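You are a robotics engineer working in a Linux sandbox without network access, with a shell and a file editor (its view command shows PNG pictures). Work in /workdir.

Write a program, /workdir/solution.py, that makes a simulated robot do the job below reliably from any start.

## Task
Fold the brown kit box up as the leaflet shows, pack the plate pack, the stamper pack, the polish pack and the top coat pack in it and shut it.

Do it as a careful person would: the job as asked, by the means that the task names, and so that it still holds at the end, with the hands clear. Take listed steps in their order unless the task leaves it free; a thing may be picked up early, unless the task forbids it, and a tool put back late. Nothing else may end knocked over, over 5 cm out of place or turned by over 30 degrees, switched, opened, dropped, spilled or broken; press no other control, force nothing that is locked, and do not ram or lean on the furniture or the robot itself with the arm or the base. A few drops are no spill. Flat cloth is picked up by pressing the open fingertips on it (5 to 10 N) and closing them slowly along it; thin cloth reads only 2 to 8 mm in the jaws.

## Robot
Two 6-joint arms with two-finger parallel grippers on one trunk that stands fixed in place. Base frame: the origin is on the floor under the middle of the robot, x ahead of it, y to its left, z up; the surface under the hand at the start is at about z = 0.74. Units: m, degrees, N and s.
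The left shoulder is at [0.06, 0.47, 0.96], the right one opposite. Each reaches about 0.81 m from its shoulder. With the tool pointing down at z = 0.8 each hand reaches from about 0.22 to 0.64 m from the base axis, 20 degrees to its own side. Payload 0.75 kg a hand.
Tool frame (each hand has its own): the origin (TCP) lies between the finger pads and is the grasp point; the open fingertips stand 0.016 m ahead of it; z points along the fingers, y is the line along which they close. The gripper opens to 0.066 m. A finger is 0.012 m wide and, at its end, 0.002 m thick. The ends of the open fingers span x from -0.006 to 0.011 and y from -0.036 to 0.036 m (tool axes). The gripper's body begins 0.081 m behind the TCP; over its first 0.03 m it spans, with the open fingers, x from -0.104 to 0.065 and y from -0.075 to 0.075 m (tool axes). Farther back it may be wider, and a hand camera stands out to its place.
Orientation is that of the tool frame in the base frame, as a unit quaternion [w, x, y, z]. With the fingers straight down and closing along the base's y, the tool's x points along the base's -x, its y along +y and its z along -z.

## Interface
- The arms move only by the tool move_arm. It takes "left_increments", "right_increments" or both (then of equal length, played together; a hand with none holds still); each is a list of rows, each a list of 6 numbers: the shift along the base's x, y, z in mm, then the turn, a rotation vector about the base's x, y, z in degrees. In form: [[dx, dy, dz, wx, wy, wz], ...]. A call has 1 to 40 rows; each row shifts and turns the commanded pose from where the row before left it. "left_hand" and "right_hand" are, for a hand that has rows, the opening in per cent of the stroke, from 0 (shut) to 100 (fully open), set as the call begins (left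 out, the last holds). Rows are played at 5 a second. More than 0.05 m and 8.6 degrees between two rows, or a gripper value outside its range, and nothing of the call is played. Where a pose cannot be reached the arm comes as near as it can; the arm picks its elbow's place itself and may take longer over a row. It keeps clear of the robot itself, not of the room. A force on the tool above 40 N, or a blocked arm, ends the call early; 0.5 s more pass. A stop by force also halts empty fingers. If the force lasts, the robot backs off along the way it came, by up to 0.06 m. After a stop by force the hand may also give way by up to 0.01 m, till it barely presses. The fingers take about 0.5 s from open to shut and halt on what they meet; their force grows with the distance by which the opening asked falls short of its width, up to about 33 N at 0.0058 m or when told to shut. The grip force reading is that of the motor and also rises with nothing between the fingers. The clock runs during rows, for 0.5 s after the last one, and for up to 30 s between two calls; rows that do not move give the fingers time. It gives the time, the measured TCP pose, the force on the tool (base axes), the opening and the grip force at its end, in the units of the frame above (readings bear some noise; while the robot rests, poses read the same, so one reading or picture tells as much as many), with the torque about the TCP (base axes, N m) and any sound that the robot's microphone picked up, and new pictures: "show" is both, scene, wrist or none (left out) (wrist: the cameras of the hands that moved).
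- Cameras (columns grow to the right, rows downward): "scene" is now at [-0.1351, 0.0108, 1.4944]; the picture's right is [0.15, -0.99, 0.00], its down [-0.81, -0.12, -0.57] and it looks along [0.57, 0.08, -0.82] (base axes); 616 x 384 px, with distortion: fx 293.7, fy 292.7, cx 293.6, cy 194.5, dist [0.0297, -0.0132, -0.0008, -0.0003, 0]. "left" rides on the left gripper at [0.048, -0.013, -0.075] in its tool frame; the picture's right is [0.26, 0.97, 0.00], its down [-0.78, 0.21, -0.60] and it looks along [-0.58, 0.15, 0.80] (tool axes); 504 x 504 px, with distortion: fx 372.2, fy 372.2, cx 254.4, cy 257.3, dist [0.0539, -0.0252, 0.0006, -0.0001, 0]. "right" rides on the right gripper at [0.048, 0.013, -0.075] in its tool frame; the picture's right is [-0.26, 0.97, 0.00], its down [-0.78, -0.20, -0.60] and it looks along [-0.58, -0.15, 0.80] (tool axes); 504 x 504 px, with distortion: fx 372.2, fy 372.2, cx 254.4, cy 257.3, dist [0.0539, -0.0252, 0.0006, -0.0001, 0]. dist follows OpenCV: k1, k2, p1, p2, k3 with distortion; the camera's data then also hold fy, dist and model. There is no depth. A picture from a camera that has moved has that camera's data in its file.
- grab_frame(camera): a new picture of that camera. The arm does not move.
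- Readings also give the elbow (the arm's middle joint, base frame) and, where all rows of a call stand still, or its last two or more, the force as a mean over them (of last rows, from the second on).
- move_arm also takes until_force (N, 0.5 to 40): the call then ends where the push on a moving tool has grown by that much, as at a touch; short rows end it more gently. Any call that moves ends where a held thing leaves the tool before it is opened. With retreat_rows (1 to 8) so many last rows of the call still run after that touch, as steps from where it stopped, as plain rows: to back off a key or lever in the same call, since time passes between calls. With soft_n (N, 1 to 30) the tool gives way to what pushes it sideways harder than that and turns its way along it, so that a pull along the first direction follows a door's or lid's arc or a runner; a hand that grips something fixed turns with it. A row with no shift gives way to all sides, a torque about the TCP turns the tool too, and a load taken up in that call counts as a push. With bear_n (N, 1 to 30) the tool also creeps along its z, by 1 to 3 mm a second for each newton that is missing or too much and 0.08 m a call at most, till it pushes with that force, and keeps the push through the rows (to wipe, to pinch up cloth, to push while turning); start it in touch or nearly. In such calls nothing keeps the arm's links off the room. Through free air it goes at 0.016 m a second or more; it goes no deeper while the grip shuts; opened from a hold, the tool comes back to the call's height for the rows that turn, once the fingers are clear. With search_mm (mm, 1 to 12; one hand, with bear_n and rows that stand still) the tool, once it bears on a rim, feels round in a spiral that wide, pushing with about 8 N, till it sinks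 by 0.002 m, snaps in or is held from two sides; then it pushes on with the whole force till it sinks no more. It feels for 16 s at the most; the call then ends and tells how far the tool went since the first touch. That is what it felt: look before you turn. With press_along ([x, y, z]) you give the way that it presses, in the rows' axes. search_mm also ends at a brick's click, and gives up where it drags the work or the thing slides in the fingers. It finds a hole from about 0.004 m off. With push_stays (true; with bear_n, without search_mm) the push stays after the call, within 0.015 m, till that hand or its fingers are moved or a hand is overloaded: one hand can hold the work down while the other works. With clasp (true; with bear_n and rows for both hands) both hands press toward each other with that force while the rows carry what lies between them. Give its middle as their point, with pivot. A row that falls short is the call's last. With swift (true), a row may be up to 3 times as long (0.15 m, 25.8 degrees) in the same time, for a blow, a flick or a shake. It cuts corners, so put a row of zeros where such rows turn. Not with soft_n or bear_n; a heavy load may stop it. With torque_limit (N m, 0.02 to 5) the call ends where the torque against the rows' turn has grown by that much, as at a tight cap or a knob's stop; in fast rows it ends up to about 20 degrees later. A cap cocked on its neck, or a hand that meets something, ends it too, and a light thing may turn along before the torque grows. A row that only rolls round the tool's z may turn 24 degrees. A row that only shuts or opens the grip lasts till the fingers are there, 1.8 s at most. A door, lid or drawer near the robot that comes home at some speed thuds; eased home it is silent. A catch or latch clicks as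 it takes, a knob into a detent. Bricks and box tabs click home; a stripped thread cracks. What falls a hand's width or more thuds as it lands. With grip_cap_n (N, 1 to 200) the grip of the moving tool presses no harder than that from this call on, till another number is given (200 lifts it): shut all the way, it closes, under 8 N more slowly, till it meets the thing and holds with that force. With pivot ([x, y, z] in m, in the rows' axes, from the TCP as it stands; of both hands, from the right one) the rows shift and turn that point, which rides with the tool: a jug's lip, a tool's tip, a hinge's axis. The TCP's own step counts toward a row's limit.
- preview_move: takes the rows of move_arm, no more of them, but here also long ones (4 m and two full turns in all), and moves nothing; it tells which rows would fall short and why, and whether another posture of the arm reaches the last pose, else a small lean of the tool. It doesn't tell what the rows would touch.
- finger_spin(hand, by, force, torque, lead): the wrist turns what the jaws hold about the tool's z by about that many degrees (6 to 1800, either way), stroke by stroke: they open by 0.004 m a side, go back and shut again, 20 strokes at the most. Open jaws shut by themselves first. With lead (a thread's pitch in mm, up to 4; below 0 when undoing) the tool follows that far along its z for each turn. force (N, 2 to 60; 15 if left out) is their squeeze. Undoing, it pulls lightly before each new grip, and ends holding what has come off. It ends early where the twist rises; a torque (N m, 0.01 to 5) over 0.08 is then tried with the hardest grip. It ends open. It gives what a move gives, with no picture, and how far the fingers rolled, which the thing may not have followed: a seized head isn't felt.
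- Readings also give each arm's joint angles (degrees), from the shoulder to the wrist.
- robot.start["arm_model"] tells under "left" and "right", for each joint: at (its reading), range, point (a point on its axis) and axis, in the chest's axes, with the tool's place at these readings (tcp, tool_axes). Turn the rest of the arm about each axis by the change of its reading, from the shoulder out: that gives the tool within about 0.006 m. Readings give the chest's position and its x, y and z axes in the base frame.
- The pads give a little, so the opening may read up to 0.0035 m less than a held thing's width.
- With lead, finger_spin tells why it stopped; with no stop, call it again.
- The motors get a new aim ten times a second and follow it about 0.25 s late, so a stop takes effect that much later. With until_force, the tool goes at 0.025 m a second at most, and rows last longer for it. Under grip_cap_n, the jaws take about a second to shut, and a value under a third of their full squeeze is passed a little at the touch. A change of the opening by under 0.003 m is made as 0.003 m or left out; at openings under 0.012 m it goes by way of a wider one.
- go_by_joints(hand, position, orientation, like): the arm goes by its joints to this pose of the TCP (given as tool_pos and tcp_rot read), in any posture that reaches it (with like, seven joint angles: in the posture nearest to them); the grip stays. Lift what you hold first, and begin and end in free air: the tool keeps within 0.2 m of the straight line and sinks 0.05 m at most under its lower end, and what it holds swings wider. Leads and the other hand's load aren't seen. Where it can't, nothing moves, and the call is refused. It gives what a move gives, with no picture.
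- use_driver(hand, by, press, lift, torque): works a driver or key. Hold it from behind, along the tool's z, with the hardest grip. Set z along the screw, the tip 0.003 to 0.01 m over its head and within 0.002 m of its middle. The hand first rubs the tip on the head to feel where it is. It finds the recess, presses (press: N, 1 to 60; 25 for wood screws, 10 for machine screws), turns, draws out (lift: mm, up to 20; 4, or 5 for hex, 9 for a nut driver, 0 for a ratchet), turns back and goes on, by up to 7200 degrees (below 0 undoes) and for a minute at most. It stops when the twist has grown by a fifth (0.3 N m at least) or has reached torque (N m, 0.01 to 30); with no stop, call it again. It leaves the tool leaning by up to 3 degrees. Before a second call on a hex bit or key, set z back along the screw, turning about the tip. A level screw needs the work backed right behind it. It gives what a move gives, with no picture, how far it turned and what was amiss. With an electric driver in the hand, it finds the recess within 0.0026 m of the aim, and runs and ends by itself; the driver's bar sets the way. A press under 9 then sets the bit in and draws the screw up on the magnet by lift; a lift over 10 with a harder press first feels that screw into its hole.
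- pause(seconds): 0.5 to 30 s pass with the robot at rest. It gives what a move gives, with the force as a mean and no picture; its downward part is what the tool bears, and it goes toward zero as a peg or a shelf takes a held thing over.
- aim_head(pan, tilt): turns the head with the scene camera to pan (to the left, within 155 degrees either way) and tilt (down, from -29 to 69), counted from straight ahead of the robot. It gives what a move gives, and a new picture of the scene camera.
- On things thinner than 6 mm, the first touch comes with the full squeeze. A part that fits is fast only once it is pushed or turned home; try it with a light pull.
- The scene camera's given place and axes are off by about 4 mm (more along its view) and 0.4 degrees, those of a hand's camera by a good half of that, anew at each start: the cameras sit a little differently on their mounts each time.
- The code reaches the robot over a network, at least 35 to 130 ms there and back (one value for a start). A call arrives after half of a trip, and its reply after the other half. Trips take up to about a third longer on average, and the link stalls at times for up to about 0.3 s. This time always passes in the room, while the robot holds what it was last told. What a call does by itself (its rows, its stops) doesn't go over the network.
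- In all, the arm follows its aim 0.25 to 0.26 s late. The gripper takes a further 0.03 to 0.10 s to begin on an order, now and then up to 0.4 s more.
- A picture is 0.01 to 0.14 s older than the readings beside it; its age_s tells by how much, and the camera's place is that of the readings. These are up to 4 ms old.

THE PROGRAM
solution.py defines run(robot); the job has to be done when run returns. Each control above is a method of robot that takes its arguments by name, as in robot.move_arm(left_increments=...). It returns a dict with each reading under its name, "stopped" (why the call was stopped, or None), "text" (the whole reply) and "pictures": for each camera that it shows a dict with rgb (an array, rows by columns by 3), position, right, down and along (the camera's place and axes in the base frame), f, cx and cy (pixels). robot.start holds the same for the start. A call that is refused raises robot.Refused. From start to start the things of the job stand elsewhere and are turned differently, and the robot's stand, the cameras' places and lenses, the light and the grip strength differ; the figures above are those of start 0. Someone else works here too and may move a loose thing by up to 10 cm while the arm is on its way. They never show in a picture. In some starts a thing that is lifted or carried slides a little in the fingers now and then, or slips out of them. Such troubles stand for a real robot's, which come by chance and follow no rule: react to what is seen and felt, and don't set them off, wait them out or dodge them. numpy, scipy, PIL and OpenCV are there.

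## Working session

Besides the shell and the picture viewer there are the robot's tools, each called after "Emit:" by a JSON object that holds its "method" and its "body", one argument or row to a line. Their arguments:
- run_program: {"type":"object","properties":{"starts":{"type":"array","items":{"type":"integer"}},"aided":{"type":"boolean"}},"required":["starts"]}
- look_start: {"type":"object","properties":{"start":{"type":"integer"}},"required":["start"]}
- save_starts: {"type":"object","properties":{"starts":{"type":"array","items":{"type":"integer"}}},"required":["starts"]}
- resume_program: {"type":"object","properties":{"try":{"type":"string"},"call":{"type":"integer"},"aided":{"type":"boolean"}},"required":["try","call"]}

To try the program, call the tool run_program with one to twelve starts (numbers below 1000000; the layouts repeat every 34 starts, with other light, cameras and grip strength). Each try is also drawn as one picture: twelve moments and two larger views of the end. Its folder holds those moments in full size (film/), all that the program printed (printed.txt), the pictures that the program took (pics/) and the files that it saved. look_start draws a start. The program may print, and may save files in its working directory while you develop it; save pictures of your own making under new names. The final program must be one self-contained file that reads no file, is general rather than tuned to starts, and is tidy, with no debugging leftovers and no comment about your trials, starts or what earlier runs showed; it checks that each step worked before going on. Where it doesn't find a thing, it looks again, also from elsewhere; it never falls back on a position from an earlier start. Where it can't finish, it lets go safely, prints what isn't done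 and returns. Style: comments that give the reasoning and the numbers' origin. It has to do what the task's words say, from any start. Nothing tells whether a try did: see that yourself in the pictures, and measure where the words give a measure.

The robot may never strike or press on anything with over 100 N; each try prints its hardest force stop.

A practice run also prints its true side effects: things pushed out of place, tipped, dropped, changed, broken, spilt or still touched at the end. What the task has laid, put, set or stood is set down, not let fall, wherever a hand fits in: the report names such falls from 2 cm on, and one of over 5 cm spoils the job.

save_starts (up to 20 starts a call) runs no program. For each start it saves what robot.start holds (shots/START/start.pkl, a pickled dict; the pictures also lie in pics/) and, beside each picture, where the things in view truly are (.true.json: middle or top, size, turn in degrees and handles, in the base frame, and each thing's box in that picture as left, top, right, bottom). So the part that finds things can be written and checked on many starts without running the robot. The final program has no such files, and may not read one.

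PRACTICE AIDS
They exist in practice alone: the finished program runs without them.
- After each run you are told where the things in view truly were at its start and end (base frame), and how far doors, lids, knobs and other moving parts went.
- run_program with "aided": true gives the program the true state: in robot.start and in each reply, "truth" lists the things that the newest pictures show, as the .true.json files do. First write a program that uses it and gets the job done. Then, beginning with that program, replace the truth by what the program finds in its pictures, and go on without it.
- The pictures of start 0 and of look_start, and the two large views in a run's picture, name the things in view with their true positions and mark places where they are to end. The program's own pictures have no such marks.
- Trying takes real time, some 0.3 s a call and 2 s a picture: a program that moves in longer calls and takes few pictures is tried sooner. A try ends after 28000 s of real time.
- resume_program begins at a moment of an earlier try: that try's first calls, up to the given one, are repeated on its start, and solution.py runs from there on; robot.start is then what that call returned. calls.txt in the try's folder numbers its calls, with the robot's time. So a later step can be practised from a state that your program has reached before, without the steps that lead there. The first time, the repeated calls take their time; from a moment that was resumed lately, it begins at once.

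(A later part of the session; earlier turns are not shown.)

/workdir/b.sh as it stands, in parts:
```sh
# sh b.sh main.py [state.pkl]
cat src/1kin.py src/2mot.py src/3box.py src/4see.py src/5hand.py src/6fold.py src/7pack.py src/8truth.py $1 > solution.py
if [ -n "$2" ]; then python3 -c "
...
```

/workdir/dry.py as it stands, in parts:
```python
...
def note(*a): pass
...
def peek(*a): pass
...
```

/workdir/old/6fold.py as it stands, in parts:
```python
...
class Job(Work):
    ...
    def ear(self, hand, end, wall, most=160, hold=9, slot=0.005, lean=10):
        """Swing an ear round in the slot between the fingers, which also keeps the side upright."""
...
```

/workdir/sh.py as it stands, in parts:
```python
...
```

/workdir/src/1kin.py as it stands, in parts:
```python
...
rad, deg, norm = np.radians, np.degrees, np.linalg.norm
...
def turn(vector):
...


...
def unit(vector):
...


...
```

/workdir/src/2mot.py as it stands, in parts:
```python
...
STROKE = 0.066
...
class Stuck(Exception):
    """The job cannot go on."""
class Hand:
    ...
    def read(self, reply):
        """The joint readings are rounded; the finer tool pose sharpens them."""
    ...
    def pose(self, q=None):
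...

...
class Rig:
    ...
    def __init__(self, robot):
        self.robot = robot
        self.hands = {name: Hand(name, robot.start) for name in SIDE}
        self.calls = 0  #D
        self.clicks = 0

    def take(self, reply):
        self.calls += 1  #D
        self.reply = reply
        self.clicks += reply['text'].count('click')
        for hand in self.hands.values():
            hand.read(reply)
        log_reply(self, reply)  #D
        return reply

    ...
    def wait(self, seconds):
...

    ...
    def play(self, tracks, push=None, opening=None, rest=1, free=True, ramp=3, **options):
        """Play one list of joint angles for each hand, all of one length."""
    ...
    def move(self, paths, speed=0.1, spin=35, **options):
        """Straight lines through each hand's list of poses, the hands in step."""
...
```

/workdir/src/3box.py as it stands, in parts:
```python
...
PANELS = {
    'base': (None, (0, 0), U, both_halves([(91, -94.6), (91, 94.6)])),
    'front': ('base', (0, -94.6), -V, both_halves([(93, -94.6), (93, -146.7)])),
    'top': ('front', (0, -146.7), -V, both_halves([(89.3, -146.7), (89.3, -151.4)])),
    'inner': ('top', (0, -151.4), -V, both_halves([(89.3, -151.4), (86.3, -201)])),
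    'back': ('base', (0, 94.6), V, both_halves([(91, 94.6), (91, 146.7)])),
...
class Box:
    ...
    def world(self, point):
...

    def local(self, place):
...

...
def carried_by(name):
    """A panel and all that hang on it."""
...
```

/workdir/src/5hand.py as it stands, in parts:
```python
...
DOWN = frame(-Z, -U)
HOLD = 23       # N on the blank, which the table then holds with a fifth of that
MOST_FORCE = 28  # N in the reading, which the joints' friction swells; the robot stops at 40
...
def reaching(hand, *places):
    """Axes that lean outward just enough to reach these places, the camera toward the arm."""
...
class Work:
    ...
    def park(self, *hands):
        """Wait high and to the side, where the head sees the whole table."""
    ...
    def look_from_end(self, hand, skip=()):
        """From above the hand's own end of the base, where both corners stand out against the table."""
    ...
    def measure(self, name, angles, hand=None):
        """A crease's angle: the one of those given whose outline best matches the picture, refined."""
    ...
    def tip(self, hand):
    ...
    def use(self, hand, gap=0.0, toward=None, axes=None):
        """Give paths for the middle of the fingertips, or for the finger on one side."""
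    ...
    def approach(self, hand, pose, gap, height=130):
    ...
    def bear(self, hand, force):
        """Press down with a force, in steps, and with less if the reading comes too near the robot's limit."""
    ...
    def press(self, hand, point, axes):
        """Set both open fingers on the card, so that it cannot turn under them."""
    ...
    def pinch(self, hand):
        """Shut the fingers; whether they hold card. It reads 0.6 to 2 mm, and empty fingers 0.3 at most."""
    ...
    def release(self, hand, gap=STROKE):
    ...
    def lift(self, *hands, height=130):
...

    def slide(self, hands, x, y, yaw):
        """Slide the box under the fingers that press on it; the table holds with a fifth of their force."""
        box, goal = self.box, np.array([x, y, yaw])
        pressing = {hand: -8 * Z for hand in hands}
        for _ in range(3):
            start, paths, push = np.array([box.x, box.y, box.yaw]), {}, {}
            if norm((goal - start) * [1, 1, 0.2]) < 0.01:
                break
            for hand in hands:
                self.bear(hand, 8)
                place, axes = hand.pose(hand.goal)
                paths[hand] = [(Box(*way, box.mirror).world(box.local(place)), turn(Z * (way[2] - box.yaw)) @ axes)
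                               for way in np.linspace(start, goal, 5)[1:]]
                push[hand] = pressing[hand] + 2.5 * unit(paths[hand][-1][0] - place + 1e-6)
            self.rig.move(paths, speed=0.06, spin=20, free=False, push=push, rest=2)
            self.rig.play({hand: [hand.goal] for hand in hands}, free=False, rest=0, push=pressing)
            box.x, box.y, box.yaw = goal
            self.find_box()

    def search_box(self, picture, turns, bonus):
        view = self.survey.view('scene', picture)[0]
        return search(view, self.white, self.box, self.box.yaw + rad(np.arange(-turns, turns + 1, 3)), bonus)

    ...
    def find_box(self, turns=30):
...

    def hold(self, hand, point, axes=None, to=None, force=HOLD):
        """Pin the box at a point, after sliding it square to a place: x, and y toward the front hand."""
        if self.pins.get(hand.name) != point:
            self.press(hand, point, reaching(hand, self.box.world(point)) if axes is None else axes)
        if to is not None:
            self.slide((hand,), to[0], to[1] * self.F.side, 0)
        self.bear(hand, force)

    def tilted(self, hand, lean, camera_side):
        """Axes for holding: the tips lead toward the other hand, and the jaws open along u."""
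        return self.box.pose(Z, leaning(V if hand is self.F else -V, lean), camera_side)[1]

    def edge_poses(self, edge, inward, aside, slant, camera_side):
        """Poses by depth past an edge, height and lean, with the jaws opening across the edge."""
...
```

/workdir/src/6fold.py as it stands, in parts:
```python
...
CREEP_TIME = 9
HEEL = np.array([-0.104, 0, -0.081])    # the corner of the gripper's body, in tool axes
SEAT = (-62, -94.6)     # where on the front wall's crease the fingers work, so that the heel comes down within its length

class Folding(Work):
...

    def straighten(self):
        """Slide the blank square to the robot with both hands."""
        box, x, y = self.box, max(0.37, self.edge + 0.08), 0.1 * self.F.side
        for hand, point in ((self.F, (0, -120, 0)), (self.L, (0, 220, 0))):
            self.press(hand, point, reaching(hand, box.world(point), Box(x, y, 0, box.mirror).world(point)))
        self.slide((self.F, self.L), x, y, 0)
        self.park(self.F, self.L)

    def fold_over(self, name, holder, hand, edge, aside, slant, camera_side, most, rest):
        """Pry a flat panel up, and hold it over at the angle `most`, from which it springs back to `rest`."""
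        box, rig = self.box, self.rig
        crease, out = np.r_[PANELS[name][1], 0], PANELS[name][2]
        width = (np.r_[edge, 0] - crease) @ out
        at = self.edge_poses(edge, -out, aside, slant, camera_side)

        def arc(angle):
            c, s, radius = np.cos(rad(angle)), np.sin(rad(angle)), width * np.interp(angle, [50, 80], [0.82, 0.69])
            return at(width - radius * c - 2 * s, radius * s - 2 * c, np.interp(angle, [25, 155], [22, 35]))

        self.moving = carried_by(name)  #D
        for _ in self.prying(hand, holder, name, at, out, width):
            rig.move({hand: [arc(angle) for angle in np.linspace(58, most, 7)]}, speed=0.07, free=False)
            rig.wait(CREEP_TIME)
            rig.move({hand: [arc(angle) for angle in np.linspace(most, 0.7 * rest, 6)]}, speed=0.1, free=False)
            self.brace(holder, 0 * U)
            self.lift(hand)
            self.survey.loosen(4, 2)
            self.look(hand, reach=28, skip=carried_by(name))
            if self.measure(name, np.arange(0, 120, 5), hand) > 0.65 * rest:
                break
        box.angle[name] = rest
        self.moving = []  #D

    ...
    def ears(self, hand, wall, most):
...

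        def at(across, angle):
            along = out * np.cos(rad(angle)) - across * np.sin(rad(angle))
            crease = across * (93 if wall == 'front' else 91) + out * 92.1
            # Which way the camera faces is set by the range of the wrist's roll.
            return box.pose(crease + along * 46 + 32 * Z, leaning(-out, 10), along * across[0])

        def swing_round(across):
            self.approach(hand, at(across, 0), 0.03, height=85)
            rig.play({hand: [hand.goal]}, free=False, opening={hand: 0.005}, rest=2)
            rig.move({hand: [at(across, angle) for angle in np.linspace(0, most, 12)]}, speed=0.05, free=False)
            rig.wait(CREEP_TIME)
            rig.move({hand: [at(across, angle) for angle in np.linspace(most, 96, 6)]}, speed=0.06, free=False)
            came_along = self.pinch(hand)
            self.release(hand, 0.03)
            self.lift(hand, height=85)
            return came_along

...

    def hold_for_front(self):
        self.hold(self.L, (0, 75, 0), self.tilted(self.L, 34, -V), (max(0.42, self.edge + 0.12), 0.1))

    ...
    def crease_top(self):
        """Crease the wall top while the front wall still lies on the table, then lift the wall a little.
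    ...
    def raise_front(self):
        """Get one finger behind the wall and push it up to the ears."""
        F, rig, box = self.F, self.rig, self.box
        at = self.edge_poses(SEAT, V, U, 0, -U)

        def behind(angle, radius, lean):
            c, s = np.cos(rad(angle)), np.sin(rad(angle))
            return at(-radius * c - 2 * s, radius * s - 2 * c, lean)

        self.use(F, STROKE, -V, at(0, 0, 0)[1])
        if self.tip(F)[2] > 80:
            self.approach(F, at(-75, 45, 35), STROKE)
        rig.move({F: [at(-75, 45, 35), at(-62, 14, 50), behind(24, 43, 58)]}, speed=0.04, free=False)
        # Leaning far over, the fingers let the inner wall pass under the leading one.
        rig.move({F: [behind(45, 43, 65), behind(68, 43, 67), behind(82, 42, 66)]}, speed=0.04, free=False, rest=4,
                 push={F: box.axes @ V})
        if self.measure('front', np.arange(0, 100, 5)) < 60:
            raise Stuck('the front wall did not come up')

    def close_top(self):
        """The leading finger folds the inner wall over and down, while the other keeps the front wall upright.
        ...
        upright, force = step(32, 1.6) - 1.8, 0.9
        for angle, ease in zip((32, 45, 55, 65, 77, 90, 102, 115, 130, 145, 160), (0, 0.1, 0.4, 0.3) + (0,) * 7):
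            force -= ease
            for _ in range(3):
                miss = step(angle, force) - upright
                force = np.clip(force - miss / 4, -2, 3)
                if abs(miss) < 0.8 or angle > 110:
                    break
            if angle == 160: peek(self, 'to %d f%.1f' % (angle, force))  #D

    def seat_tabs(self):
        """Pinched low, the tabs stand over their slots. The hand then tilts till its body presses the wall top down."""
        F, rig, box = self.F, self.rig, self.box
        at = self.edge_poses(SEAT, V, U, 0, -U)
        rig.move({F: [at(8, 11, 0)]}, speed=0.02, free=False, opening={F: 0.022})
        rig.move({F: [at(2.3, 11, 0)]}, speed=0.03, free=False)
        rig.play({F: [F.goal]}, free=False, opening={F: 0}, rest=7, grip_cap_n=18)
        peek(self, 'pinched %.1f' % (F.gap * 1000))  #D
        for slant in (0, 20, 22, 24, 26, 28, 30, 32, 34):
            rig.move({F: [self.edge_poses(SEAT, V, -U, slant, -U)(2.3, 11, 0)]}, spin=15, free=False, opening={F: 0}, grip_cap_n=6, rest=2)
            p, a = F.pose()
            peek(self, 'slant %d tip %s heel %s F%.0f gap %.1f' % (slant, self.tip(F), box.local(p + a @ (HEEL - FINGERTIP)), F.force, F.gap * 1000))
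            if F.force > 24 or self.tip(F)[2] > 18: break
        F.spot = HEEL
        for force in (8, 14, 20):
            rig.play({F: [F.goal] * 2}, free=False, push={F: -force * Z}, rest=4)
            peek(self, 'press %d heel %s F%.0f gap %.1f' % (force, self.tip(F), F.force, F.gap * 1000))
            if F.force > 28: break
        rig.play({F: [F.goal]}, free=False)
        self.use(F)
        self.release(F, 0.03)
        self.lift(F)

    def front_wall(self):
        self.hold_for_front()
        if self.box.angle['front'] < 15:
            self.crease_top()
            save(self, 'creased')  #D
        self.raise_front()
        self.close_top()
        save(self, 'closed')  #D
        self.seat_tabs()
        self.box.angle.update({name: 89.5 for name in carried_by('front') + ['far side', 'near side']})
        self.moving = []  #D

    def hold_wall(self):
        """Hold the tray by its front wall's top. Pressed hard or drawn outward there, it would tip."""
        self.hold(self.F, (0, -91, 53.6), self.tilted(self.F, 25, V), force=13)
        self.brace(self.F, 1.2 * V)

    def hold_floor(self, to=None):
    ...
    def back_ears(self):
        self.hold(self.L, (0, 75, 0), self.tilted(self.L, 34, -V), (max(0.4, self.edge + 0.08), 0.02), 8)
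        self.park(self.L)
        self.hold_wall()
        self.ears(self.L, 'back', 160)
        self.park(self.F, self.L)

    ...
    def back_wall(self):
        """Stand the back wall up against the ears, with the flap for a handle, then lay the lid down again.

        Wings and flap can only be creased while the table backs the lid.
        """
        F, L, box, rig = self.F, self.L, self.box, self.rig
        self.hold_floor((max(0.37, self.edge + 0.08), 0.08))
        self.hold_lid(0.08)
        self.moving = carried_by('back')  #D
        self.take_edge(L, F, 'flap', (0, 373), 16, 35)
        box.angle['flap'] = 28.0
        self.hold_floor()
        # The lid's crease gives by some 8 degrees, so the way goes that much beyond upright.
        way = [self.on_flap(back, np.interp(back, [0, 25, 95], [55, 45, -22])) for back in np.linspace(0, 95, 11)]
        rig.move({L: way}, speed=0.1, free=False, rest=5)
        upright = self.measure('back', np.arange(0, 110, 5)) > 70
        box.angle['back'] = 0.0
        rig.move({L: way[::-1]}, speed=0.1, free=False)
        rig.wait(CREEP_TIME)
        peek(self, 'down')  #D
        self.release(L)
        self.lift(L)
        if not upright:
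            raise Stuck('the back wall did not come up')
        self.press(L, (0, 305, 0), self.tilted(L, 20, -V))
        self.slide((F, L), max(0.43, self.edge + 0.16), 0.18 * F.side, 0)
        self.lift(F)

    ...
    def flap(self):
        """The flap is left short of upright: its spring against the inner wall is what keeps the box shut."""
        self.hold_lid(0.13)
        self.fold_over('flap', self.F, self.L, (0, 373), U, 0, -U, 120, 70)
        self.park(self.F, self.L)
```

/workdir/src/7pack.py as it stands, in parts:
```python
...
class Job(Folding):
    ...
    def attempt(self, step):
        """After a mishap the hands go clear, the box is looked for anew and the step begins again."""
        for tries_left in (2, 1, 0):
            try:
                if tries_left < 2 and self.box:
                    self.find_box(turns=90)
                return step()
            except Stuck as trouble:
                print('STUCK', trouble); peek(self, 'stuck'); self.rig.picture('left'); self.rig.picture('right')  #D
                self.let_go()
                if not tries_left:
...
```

```bash
cd /workdir && python3 - <<'E'
s=open('src/6fold.py').read()
def rep(a,b,cnt=1):
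    global s
    assert s.count(a)>=1,a
    s=s.replace(a,b)
a=s.index("    def straighten(");b=s.index("    def fold_over(")
s=s[:a]+'''    def straighten(self):
        self.square(max(0.37, self.edge + 0.08), 0.1 * self.F.side)

'''+s[b:]
rep("most, rest):","most, rest, force=1.5):")
rep('''            rig.move({hand: [arc(angle) for angle in np.linspace(58, most, 7)]}, speed=0.07, free=False)
''','''            # The force makes up for the crease's, by which the soft arm would stay behind.
            rig.move({hand: [arc(angle) for angle in np.linspace(58, most, 7)]}, speed=0.07, free=False,
                     push={hand: box.axes @ -out * force})
''')
rep("U, 0, -U, 120, 70)","U, 0, -U, 120, 70, force=0)")
a=s.index("        def swing_round(");b=s.index("    def hold_for_front(")
s=s[:a]+'''        def catch(across):
            """The angle at which the fingers find the ear. It is in line with its side unless an earlier try has moved it."""
            for angle in (0, 55, 100):
                self.approach(hand, at(across, angle), 0.05, height=85)
                if self.pinch(hand):
                    return angle
                self.release(hand, 0.03)
            raise Stuck('a %s ear is not between the fingers' % wall)

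        self.look_from_end(hand, skip=names)
        for name, across in names.items():
            if box.angle[name] > 45:
                continue
            self.moving = [name, PANELS[name][0]]  #D
            start = catch(across)
            self.release(hand, 0.005)
            rig.move({hand: [at(across, angle) for angle in np.linspace(start, most, 12)]}, speed=0.05, free=False)
            rig.wait(CREEP_TIME)
            rig.move({hand: [at(across, angle) for angle in np.linspace(most, 96, 6)]}, speed=0.06, free=False)
            if not self.pinch(hand):
                raise Stuck('the %s slipped out of the fingers' % name)
            # Pressed to the floor, the ear draws its side upright, which then springs back the less.
            rig.move({hand: [at(across, 96, 23)]}, speed=0.02, free=False, rest=8)
            peek(self, 'nudged')  #D
            self.release(hand, 0.03)
            self.lift(hand, height=85)
            box.angle[name] = 90.0
            peek(self, 'ear')  #D

'''+s[b:]
rep("def at(across, angle):","def at(across, angle, height=32):")
rep("along * 46 + 32 * Z","along * 46 + height * Z")
rep('''        if self.tip(F)[2] > 80:
            self.approach(F, at(-75, 45, 35), STROKE)
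''','''        if self.tip(F)[2] > 90:
            self.approach(F, at(-75, 45, 35), STROKE)
''')
rep('''        if self.measure('front', np.arange(0, 100, 5)) < 60:
            raise Stuck('the front wall did not come up')
''','''        up = self.measure('front', np.arange(0, 100, 5)) > 60
        box.angle['front'] = 50.0 if up else 26.0
        if not up:
            raise Stuck('the front wall did not come up')
''')
rep("            if angle == 160: peek(self, 'to %d f%.1f' % (angle, force))  #D","            if angle in (32, 55, 77, 102, 130, 160): peek(self, 'to %d f%.1f' % (angle, force))  #D")
a=s.index("    def seat_tabs(");b=s.index("    def hold_wall(")
s=s[:a]+'''    def seat_tabs(self):
        """Pinched low, the tabs stand over their slots. The hand then tilts till its heel presses the wall top down."""
        F, rig = self.F, self.rig

        def at(depth, height, slant=0):
            return self.edge_poses(SEAT, V, -U, slant, -U)(depth, height, 0)

        rig.move({F: [at(8, 8)]}, speed=0.02, free=False, opening={F: 0.022})
        for _ in range(5):
            # The tabs scrape the floor on their way, so the fingers rise as they shut, to let the inner wall ride up.
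            rig.move({F: [at(3, 8), at(2.3, 16)]}, speed=0.006, free=False, opening={F: 0}, rest=4, grip_cap_n=18)
            peek(self, 'pinched %.1f %s' % (F.gap * 1000, self.tip(F)))  #D
            if F.gap < 0.0075:
                break
            rig.move({F: [at(4, 8)]}, speed=0.02, free=False, opening={F: F.gap + 0.003})
        if not 0.004 < F.gap < 0.0075:
            raise Stuck('the walls do not close round the ears')
        rig.move({F: [at(2.3, 12), at(2.3, 12, 32)]}, spin=15, free=False, opening={F: 0}, grip_cap_n=6)
        peek(self, 'tilted F%.0f' % F.force)  #D
        F.spot = HEEL
        for force in (6, 11, 16, 20):
            if F.force < MOST_FORCE - 2:
                rig.play({F: [F.goal] * 2}, free=False, push={F: -force * Z}, rest=4)
                peek(self, 'press %d heel %s F%.0f' % (force, self.tip(F), F.force))  #D
        rig.play({F: [F.goal]}, free=False)
        self.use(F)
        self.release(F, 0.03)
        self.lift(F)

    def front_wall(self):
        box = self.box
        self.hold_for_front()
        if box.angle['front'] < 15:
            self.crease_top()
        else:
            self.look_from_end(self.F, skip=carried_by('front'))
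        self.raise_front()
        self.close_top()
        self.seat_tabs()
        self.park(self.F)
        # With the tabs out, the front wall falls back to about 52 degrees.
        box.angle.update(top=89.5, inner=89.5)
        if self.measure('front', np.arange(40, 95, 5)) < 75:
            box.angle.update(front=52.0, top=50.0, inner=45.0)
            raise Stuck('the tabs did not click home')
        box.angle.update({name: 89.5 for name in ('front', 'far side', 'near side')})
        self.moving = []  #D

'''+s[b:]
rep("HEEL = np.array([-0.104, 0, -0.081])    # the corner of the gripper's body, in tool axes","HEEL = np.array([-0.104, 0, -0.095])    # the corner of the gripper's body, in tool axes")
rep("SEAT = (-62, -94.6) ","SEAT = (-68, -94.6) ")
rep("(max(0.4, self.edge + 0.08), 0.02), 8)","(max(0.4, self.edge + 0.08), 0.02), SLIDE)")
open('src/6fold.py','w').write(s)

s=open('src/5hand.py').read()
rep("HOLD = 23 ","SLIDE = 12      # N on the blank while it is slid, enough to keep both fingers down\nHOLD = 23 ")
a=s.index("    def slide(");b=s.index("    def search_box(")
s=s[:a]+'''    def slide(self, hands, x, y, yaw=0.0):
        """Slide the box under the fingers that press on it; whether it has got there."""
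        box, goal = self.box, np.array([x, y, yaw])
        force = SLIDE if len(hands) == 1 else 0.7 * SLIDE
        for tried in range(3):
            start, paths, push = np.array([box.x, box.y, box.yaw]), {}, {}
            if norm((goal - start) * [1, 1, 0.2]) < 0.01 or (tried and len(hands) == 1 and abs(yaw - box.yaw) > rad(9)):
                break
            for hand in hands:
                self.bear(hand, force)
                place, axes = hand.pose(hand.goal)
                paths[hand] = [(Box(*way, box.mirror).world(box.local(place)), turn(Z * (way[2] - box.yaw)) @ axes)
                               for way in np.linspace(start, goal, 5)[1:]]
                # The table holds back with a good quarter of the force.
                push[hand] = force * (0.28 * unit(paths[hand][-1][0] - place + 1e-6) - Z)
            self.rig.move(paths, speed=0.06, spin=20, free=False, push=push, rest=2)
            self.rig.play({hand: [hand.goal] for hand in hands}, free=False, rest=0, push={hand: -force * Z for hand in hands})
            box.x, box.y, box.yaw = goal
            self.find_box()
        return norm([x - box.x, y - box.y]) < 0.025 and abs(yaw - box.yaw) < rad(6)

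    def square(self, x, y):
        """Slide the box to a place and square to the robot with both hands, far apart on it."""
        box = self.box
        for hand, point in ((self.F, (0, -20 if box.angle['far side'] else -120, 0)), (self.L, (0, 220, 0))):
            self.press(hand, point, reaching(hand, box.world(point), Box(x, y, 0, box.mirror).world(point)))
        arrived = self.slide((self.F, self.L), x, y)
        self.park(self.F, self.L)
        if not arrived:
            raise Stuck('the box does not slide into place')

'''+s[b:]
a=s.index("    def hold(self");b=s.index("    def tilted(")
s=s[:a]+'''    def hold(self, hand, point, lean=None, camera_side=None, to=None, force=HOLD):
        """Pin the box at a point, after sliding it square to a place: x, and y toward the front hand."""
        def pin():
            if self.pins.get(hand.name) != point:
                self.press(hand, point, self.tilted(hand, lean, camera_side) if lean else reaching(hand, self.box.world(point)))

        if to is not None:
            to = to[0], to[1] * self.F.side
            # A box that stands far askew, or turns under one hand, takes both.
            if abs(self.box.yaw) < rad(15):
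                pin()
            if abs(self.box.yaw) >= rad(15) or not self.slide((hand,), *to):
                note(self, 'squaring')  #D
                self.park(self.F, self.L)
                self.square(*to)
        pin()
        self.bear(hand, force)

'''+s[b:]
open('src/5hand.py','w').write(s)
import re
s=open('src/6fold.py').read()
s=re.sub(r"self\.hold\((self\.[FL]), (\([^)]*\)), self\.tilted\(self\.[FL], (\d+), (-?V)\)",r"self.hold(\1, \2, \3, \4",s)
rep("max(0.43, self.edge + 0.16), 0.18 * F.side, 0)","max(0.43, self.edge + 0.16), 0.18 * F.side)")
open('src/6fold.py','w').write(s)
s=open('src/2mot.py').read()
rep("        self.clicks = 0\n",""); rep("        self.clicks += reply['text'].count('click')\n","")
open('src/2mot.py','w').write(s)
s=open('src/7pack.py').read()
rep("for tries_left in (2, 1, 0):","for tries_left in (3, 2, 1, 0):"); rep("if tries_left < 2 and","if tries_left < 3 and")
open('src/7pack.py','w').write(s)
E
grep -n "self.hold(\|tilted" src/6fold.py src/7pack.py; for s in 7 20 0; do echo == $s; awk '/SAVE pack_all/{f=1} f{print}' runs/067_start$s/out.txt | grep -v "left the tool" | cut -c1-150; done
```

```text
src/6fold.py:66:        self.hold(self.L, (-75, 15, 0), to=(max(0.37, self.edge + 0.08), 0.1))
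src/6fold.py:71:        self.hold(self.F, (28, -60, 0), 28, -V, (max(0.45, self.edge + 0.18), 0.1))
src/6fold.py:117:        self.hold(self.L, (0, 75, 0), 34, -V, (max(0.42, self.edge + 0.12), 0.1))
src/6fold.py:227:        peek(self, 'tilted F%.0f' % F.force)  #D
src/6fold.py:259:        self.hold(self.F, (0, -91, 53.6), 25, V, force=13)
src/6fold.py:263:        self.hold(self.F, (0, -35, 0), 10, V, to)
src/6fold.py:266:        self.hold(self.L, (0, 75, 0), 34, -V, (max(0.4, self.edge + 0.08), 0.02), SLIDE)
src/6fold.py:283:        self.hold(self.F, (-15, 170, 0), 22, V, (max(0.37, self.edge + 0.08), y))
src/6fold.py:309:        self.press(L, (0, 305, 0), self.tilted(L, 20, -V))
src/6fold.py:314:        self.hold(self.L, (0, 305, 0), 20, -V, (max(0.43, self.edge + 0.16), 0.18))
== 7
986 1402s SAVE pack_all  | 361 5 1 / 349 -2 1
1012 left up  | 360 5 0 / 348 -3 0
1015 measured back back=45/2? lid=0/4 | 360 4 0 / 348 -2 0
1019 corner front=90/90 back=88/91 lid=17/45 fbe=90/112 nbe=90/112 | 360 4 0 / 349 -1 1
1029 at -42 100 front=90 back=88/87 lid=17/85 flap=70/117? fbe=90/89 fw=91/93 nbe=90/89 | 360 4 0 / 358 -10 0 t14
1031 at -45 79 lid=17/87 | 360 4 0 / 362 -11 -2 t8
1033 at -45 79  | 360 4 0 / 364 -12 -2 t7
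1036 at -45 53 top=90 inner=90 | 360 4 0 / 365 -19 -1
1043 measured lid back=90/85 lid=48/63? flap=88/117? nw=91/90? | 361 5 -0 / 352 -35 1
STUCK the lid sprang open again
1044 stuck 
    1051 fit scene 618 0.82 strain 5.1
1058 corner lid=48/65 flap=88/68 | 364 -31 1 / 352 -35 1
1066 at -42 100 lid=48/76 flap=88/117?
1068 at -45 79 lid=48/82
1070 at -45 79 lid=48/80 | 364 -31 1 / 354 -34 1
1073 at -45 53 top=90/92 inner=90/88? flap=88/90 | 364 -31 1 / 354 -28 1
    1080 fit scene 555 0.74 strain 5.2
1080 measured lid lid=57/64? flap=88/72? | 365 -29 1 / 354 -29 1
STUCK the lid sprang open again
1081 stuck 
1095 corner  | 366 -24 1 / 354 -28 1
1101 at -42 100 lid=57/76 flap=88/116? | 366 -24 1 / 355 -27 1
1103 at -45 79 lid=57/83
1105 at -45 79 lid=57/81 | 366 -24 1 / 355 -26 1
1108 at -45 53 lid=57/94
1115 measured lid lid=88/94 | 366 -22 1 / 355 -26 1
1117 1651s SAVE shut 
== 20
1165 1687s SAVE pack_all 
1189 left up  | 362 -6 0 / 350 -2 1
1192 measured back back=46/2? lid=0/4 | 361 -7 1 / 350 -3 1
1196 corner front=90/90 back=88/91 lid=17/54 fbe=90/100 nbe=90/99 | 361 -7 1 / 354 -6 -1
1205 at -42 100 front=90 lid=17/73 flap=70/126? fbe=90/98 nbe=90/93 | 361 -7 1 / 353 -7 -1
1207 at -45 79 lid=17/78
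1209 at -45 79 back=88/87 lid=17/80 fbe=90/89 nbe=90/89 | 361 -7 1 / 356 -10 1
1212 at -45 53 back=88/90 lid=17/92
    1219 fit scene 782 0.91 strain 5.4
1219 measured lid back=90? lid=83/92? flap=88/126? | 362 -9 1 / 356 -10 1
STUCK the lid sprang open again
1220 stuck 
1234 corner  | 367 -11 0 / 356 -10 1
1242 at -42 100 
1244 at -45 79 
1246 at -45 79 
1249 at -45 53 
1256 measured lid lid=86/92 | 367 -12 0 / 356 -10 1
1258 1876s SAVE shut 
== 0
910 1316s SAVE pack_all  | 363 -9 1 / 349 -13 1
    gap 0.6
935 left up  | 363 -7 1 / 348 -12 1
938 measured back front=90/90 back=45/2? lid=0/4 | 362 -9 1 / 348 -13 1
942 corner back=88/90 lid=17/60
950 at -42 100 front=90 back=88 lid=17/76 flap=70/123? | 362 -9 1 / 348 -16 1
952 at -45 79 lid=17/83
954 at -45 79 fbe=90/89 nbe=90/89 | 362 -9 1 / 349 -17 1
957 at -45 53 lid=17/92
964 measured lid back=90? lid=87/92? flap=88/123?
966 1434s SAVE shut 
```

```bash
cd /workdir && f(){ awk -v a=$2 -v b=$3 '$1>=a && $1<=b' runs/067_start$1/trace.txt | sed 's/ gap[0-9.]* [0-9.]*//g; s/ f\[[^]]*\]//g; s/  */ /g' | cut -c1-200; }; f 7 1013 1036; echo; f 0 939 942; ls runs/067_start7/pics/*scene.png | sed 's/.*pics.//; s/_scene.png//' | sort -n | tail -42 | tr '\n' ' '
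```

```text
1013 1458.0 l [360.9 97.3 793.8] g[-1. -1.6 -1.4] p[ 0. -1.2 -13. ] F[2.2, 0.5, 16.5] r [ 365.1 -355.5 750.6] g[-4. 2.1 1.4] p[0. 0. 0.] F[-4.4, 1.0, 5.0]
1014 1462.6 l [360.7 97.4 793.8] g[-0.8 -1.6 -1.4] p[ 0. -1.2 -13. ] F[1.2, 0.6, 18.7] r [ 362.7 -241.1 895.2] g[-1.9 2.6 -0.3] p[0. 0. 0.] F[-0.2, -0.9, -7.2]
1016 1467.5 l [360.7 97.5 793.8] g[-0.8 -1.7 -1.4] p[ 0. -1.2 -13. ] F[2.9, 1.3, 17.9] r [359.7 -6.3 933.9] g[ 0.1 2.1 -0.2] p[0. 0. 0.] F[-5.8, -7.2, 3.4]
1017 1469.9 l [360.7 97.5 793.8] g[-0.8 -1.7 -1.4] p[ 0. -1.2 -13. ] F[2.0, 0.7, 17.3] r [358.6 -83.5 809.5] g[1.2 2.5 1.2] p[0. 0. 0.] F[1.3, 3.2, 3.9]
1018 1473.1 l [360.9 98.1 793.6] g[-1. -2.3 -1.2] p[ 0. -1.2 -13. ] F[2.3, 2.2, 17.8] r [ 364.8 -100.8 774.8] g[-5. 8.3 -6.8] p[0. 0. 0.] F[-9.3, -17.2, 6.6]
1020 1475.3 l [359.8 153. 821.4] g[ 0. 1.5 -1.4] p[0. 0. 0.] F[6.5, -6.9, -3.4] r [363.3 -92.6 777.1] g[-3.5 0.1 -9.1] p[0. 0. 0.] F[-3.8, -6.5, 2.3]
1021 1476.5 l [361.9 151.9 903.4] g[-2.1 2.6 -3.4] p[0. 0. 0.] F[0.4, -0.5, -5.9] r [363.4 -92.5 777.1] g[-3.6 -0.1 -9.1] p[0. 0. 0.] F[-4.7, -5.0, 1.6]
1022 1480.1 l [364.4 90.8 901.3] g[-4.6 -4.3 -1.3] p[0. 0. 0.] F[-6.0, 9.4, -0.2] r [363.6 -91.8 777.3] g[-3.8 -0.7 -9.3] p[0. 0. 0.] F[-4.3, -5.7, 2.6]
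1023 1481.0 l [363.2 89.2 901.2] g[-3.4 -2.7 -1.2] p[0. 0. 0.] F[-2.5, 6.5, 1.0] r [363.7 -91.8 777.3] g[-3.9 -0.7 -9.3] p[0. 0. 0.] F[-3.0, -6.2, 2.1]
1024 1482.6 l [359.1 89.8 898.7] g[ 0.7 -3.3 1.3] p[0. 0. 0.] F[1.4, 0.7, 4.4] r [363.7 -91.7 777.4] g[-3.9 -0.9 -9.4] p[0. 0. 0.] F[-4.1, -4.0, 3.2]
1025 1484.2 l [358.9 87.8 898.8] g[ 0.9 -1.3 1.2] p[0. 0. 0.] F[-2.1, 5.0, 2.7] r [364. -91.3 777.7] g[-4.2 -1.3 -9.7] p[0. 0. 0.] F[-2.4, -3.6, 0.1]
1026 1486.4 l [367.4 98.7 846.5] g[ -7.6 -12.9 -0.9] p[ 0. -0. 0.] F[-0.6, 11.9, 11.2] r [370.9 -98.4 776.6] g[-11. 5.9 -8.6] p[-0. 0. -0.] F[-0.9, -9.5, 4.9]
1027 1487.7 l [364.9 85.4 849.7] g[-5.1 -7. -3.2] p[ 0. -0.3 0. ] F[5.6, 0.8, 4.0] r [369.8 -97.4 776.7] g[-10. 4.9 -8.7] p[-0. 0.2 -0. ] F[-1.2, -8.6, 2.8]
1028 1489.1 l [370.7 75.3 831.8] g[-10.9 -11.1 -1.2] p[ 0. -1.5 0. ] F[0.2, 13.5, 10.9] r [ 374. -106.2 773.8] g[-14.1 13.6 -5.8] p[-0. 1. -0.] F[1.0, -14.3, 5.4]
1030 1490.5 l [375.8 84. 807.9] g[-16. -17.2 1.1] p[ 0. -1.5 0. ] F[1.3, 16.7, 11.5] r [ 374.8 -106. 774. ] g[-15. 13.5 -6. ] p[-0. 1. -0.] F[1.1, -14.2, 6.0]
1032 1492.2 l [379.6 91.9 813.5] g[-19.8 -22.6 2.7] p[ 0. -0.5 0. ] F[-6.8, 25.7, 4.7] r [ 375.6 -106.7 774.1] g[-15.8 14.2 -6.1] p[-0. 0.3 -0. ] F[-3.3, -14.4, 5.9]
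1034 1493.4 l [380.1 104.4 809.7] g[-20.3 -22.1 3.4] p[ 0. -0. 0.] F[6.1, 8.1, 2.2] r [ 380.4 -110.8 774.2] g[-20.6 18.3 -6.2] p[-0. 0. -0.] F[-1.3, -14.8, 3.4]
1035 1494.8 l [378.1 107.3 791.5] g[-18.3 -25. -1.4] p[ 0. -0. -2.5] F[1.8, 13.2, 20.0] r [ 380.1 -110.5 774.1] g[-20.3 18. -6.1] p[-0. 0. -0.] F[0.1, -13.6, 2.2]

939 1380.8 l [361.2 0.9 929.9] g[ 0.2 -1. 3.8] p[0. 0. 0.] F[-6.3, 7.7, 2.7] r [ 359.6 -102. 793. ] g[ 3.6 1.8 -0.1] p[ -0. 1.2 -13. ] F[1.9, 1.3, 19.0]
940 1383.2 l [359.2 79.1 810.4] g[ 0.4 -2.3 0.3] p[0. 0. 0.] F[1.4, -1.1, 5.7] r [ 359.6 -102. 792.9] g[3.6 1.8 0. ] p[ -0. 1.2 -13. ] F[0.9, 0.0, 18.5]
941 1386.2 l [361. 90.7 767.8] g[-1.6 -2.4 0.2] p[0. 0. 0.] F[-0.8, 4.7, -5.9] r [ 359.6 -102.2 792.9] g[3.6 1.9 0. ] p[ -0. 1.2 -13. ] F[1.9, 0.0, 19.5]
977 978 979 997 1008 1009 1010 1011 1012 1013 1014 1015 1016 1017 1018 1019 1024 1046 1049 1053 1063 1065 1067 1070 1077 1078 1085 1092 1100 1102 1104 1107 1114 1115 1122 1129 1135 1137 1139 1142 1149 1150 
```

```bash
cd /workdir && python3 sh.py 067_start7 scene 1053,1063,1065,1067,1070,1078 200 70 400 220; grep -E "wing|flap" runs/067_start7/out.txt | cut -c1-110 | tail -22 | head -14
```

```text
671 pried flap=0/59 | 364 83 -0 / 357 81 0
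679 pinched flap=0/53
690 measured back back=91/86? lid=0/10 flap=28/-22 | 366 82 -1 / 358 81 0
693 down back=0 lid=0 flap=28/49
709 1013s SAVE back_wall flap=28/21 | 427 173 0 / 418 168 0
753 measured near wing nw=85/92 | 428 175 -0 / 418 168 0
758 1084s SAVE near_wing nw=91/92?
804 measured far wing fw=90/95 | 372 127 -0 / 365 125 0
806 1152s SAVE far_wing 
821 measured flap flap=63/65 | 373 129 -1 / 365 125 0
826 1189s SAVE flap flap=70/65 | 373 129 -1 / 363 128 -1
1029 at -42 100 front=90 back=88/87 lid=17/85 flap=70/117? fbe=90/89 fw=91/93 nbe=90/89 | 360 4 0 / 358 -10 0 
1043 measured lid back=90/85 lid=48/63? flap=88/117? nw=91/90? | 361 5 -0 / 352 -35 1
1058 corner lid=48/65 flap=88/68 | 364 -31 1 / 352 -35 1
```

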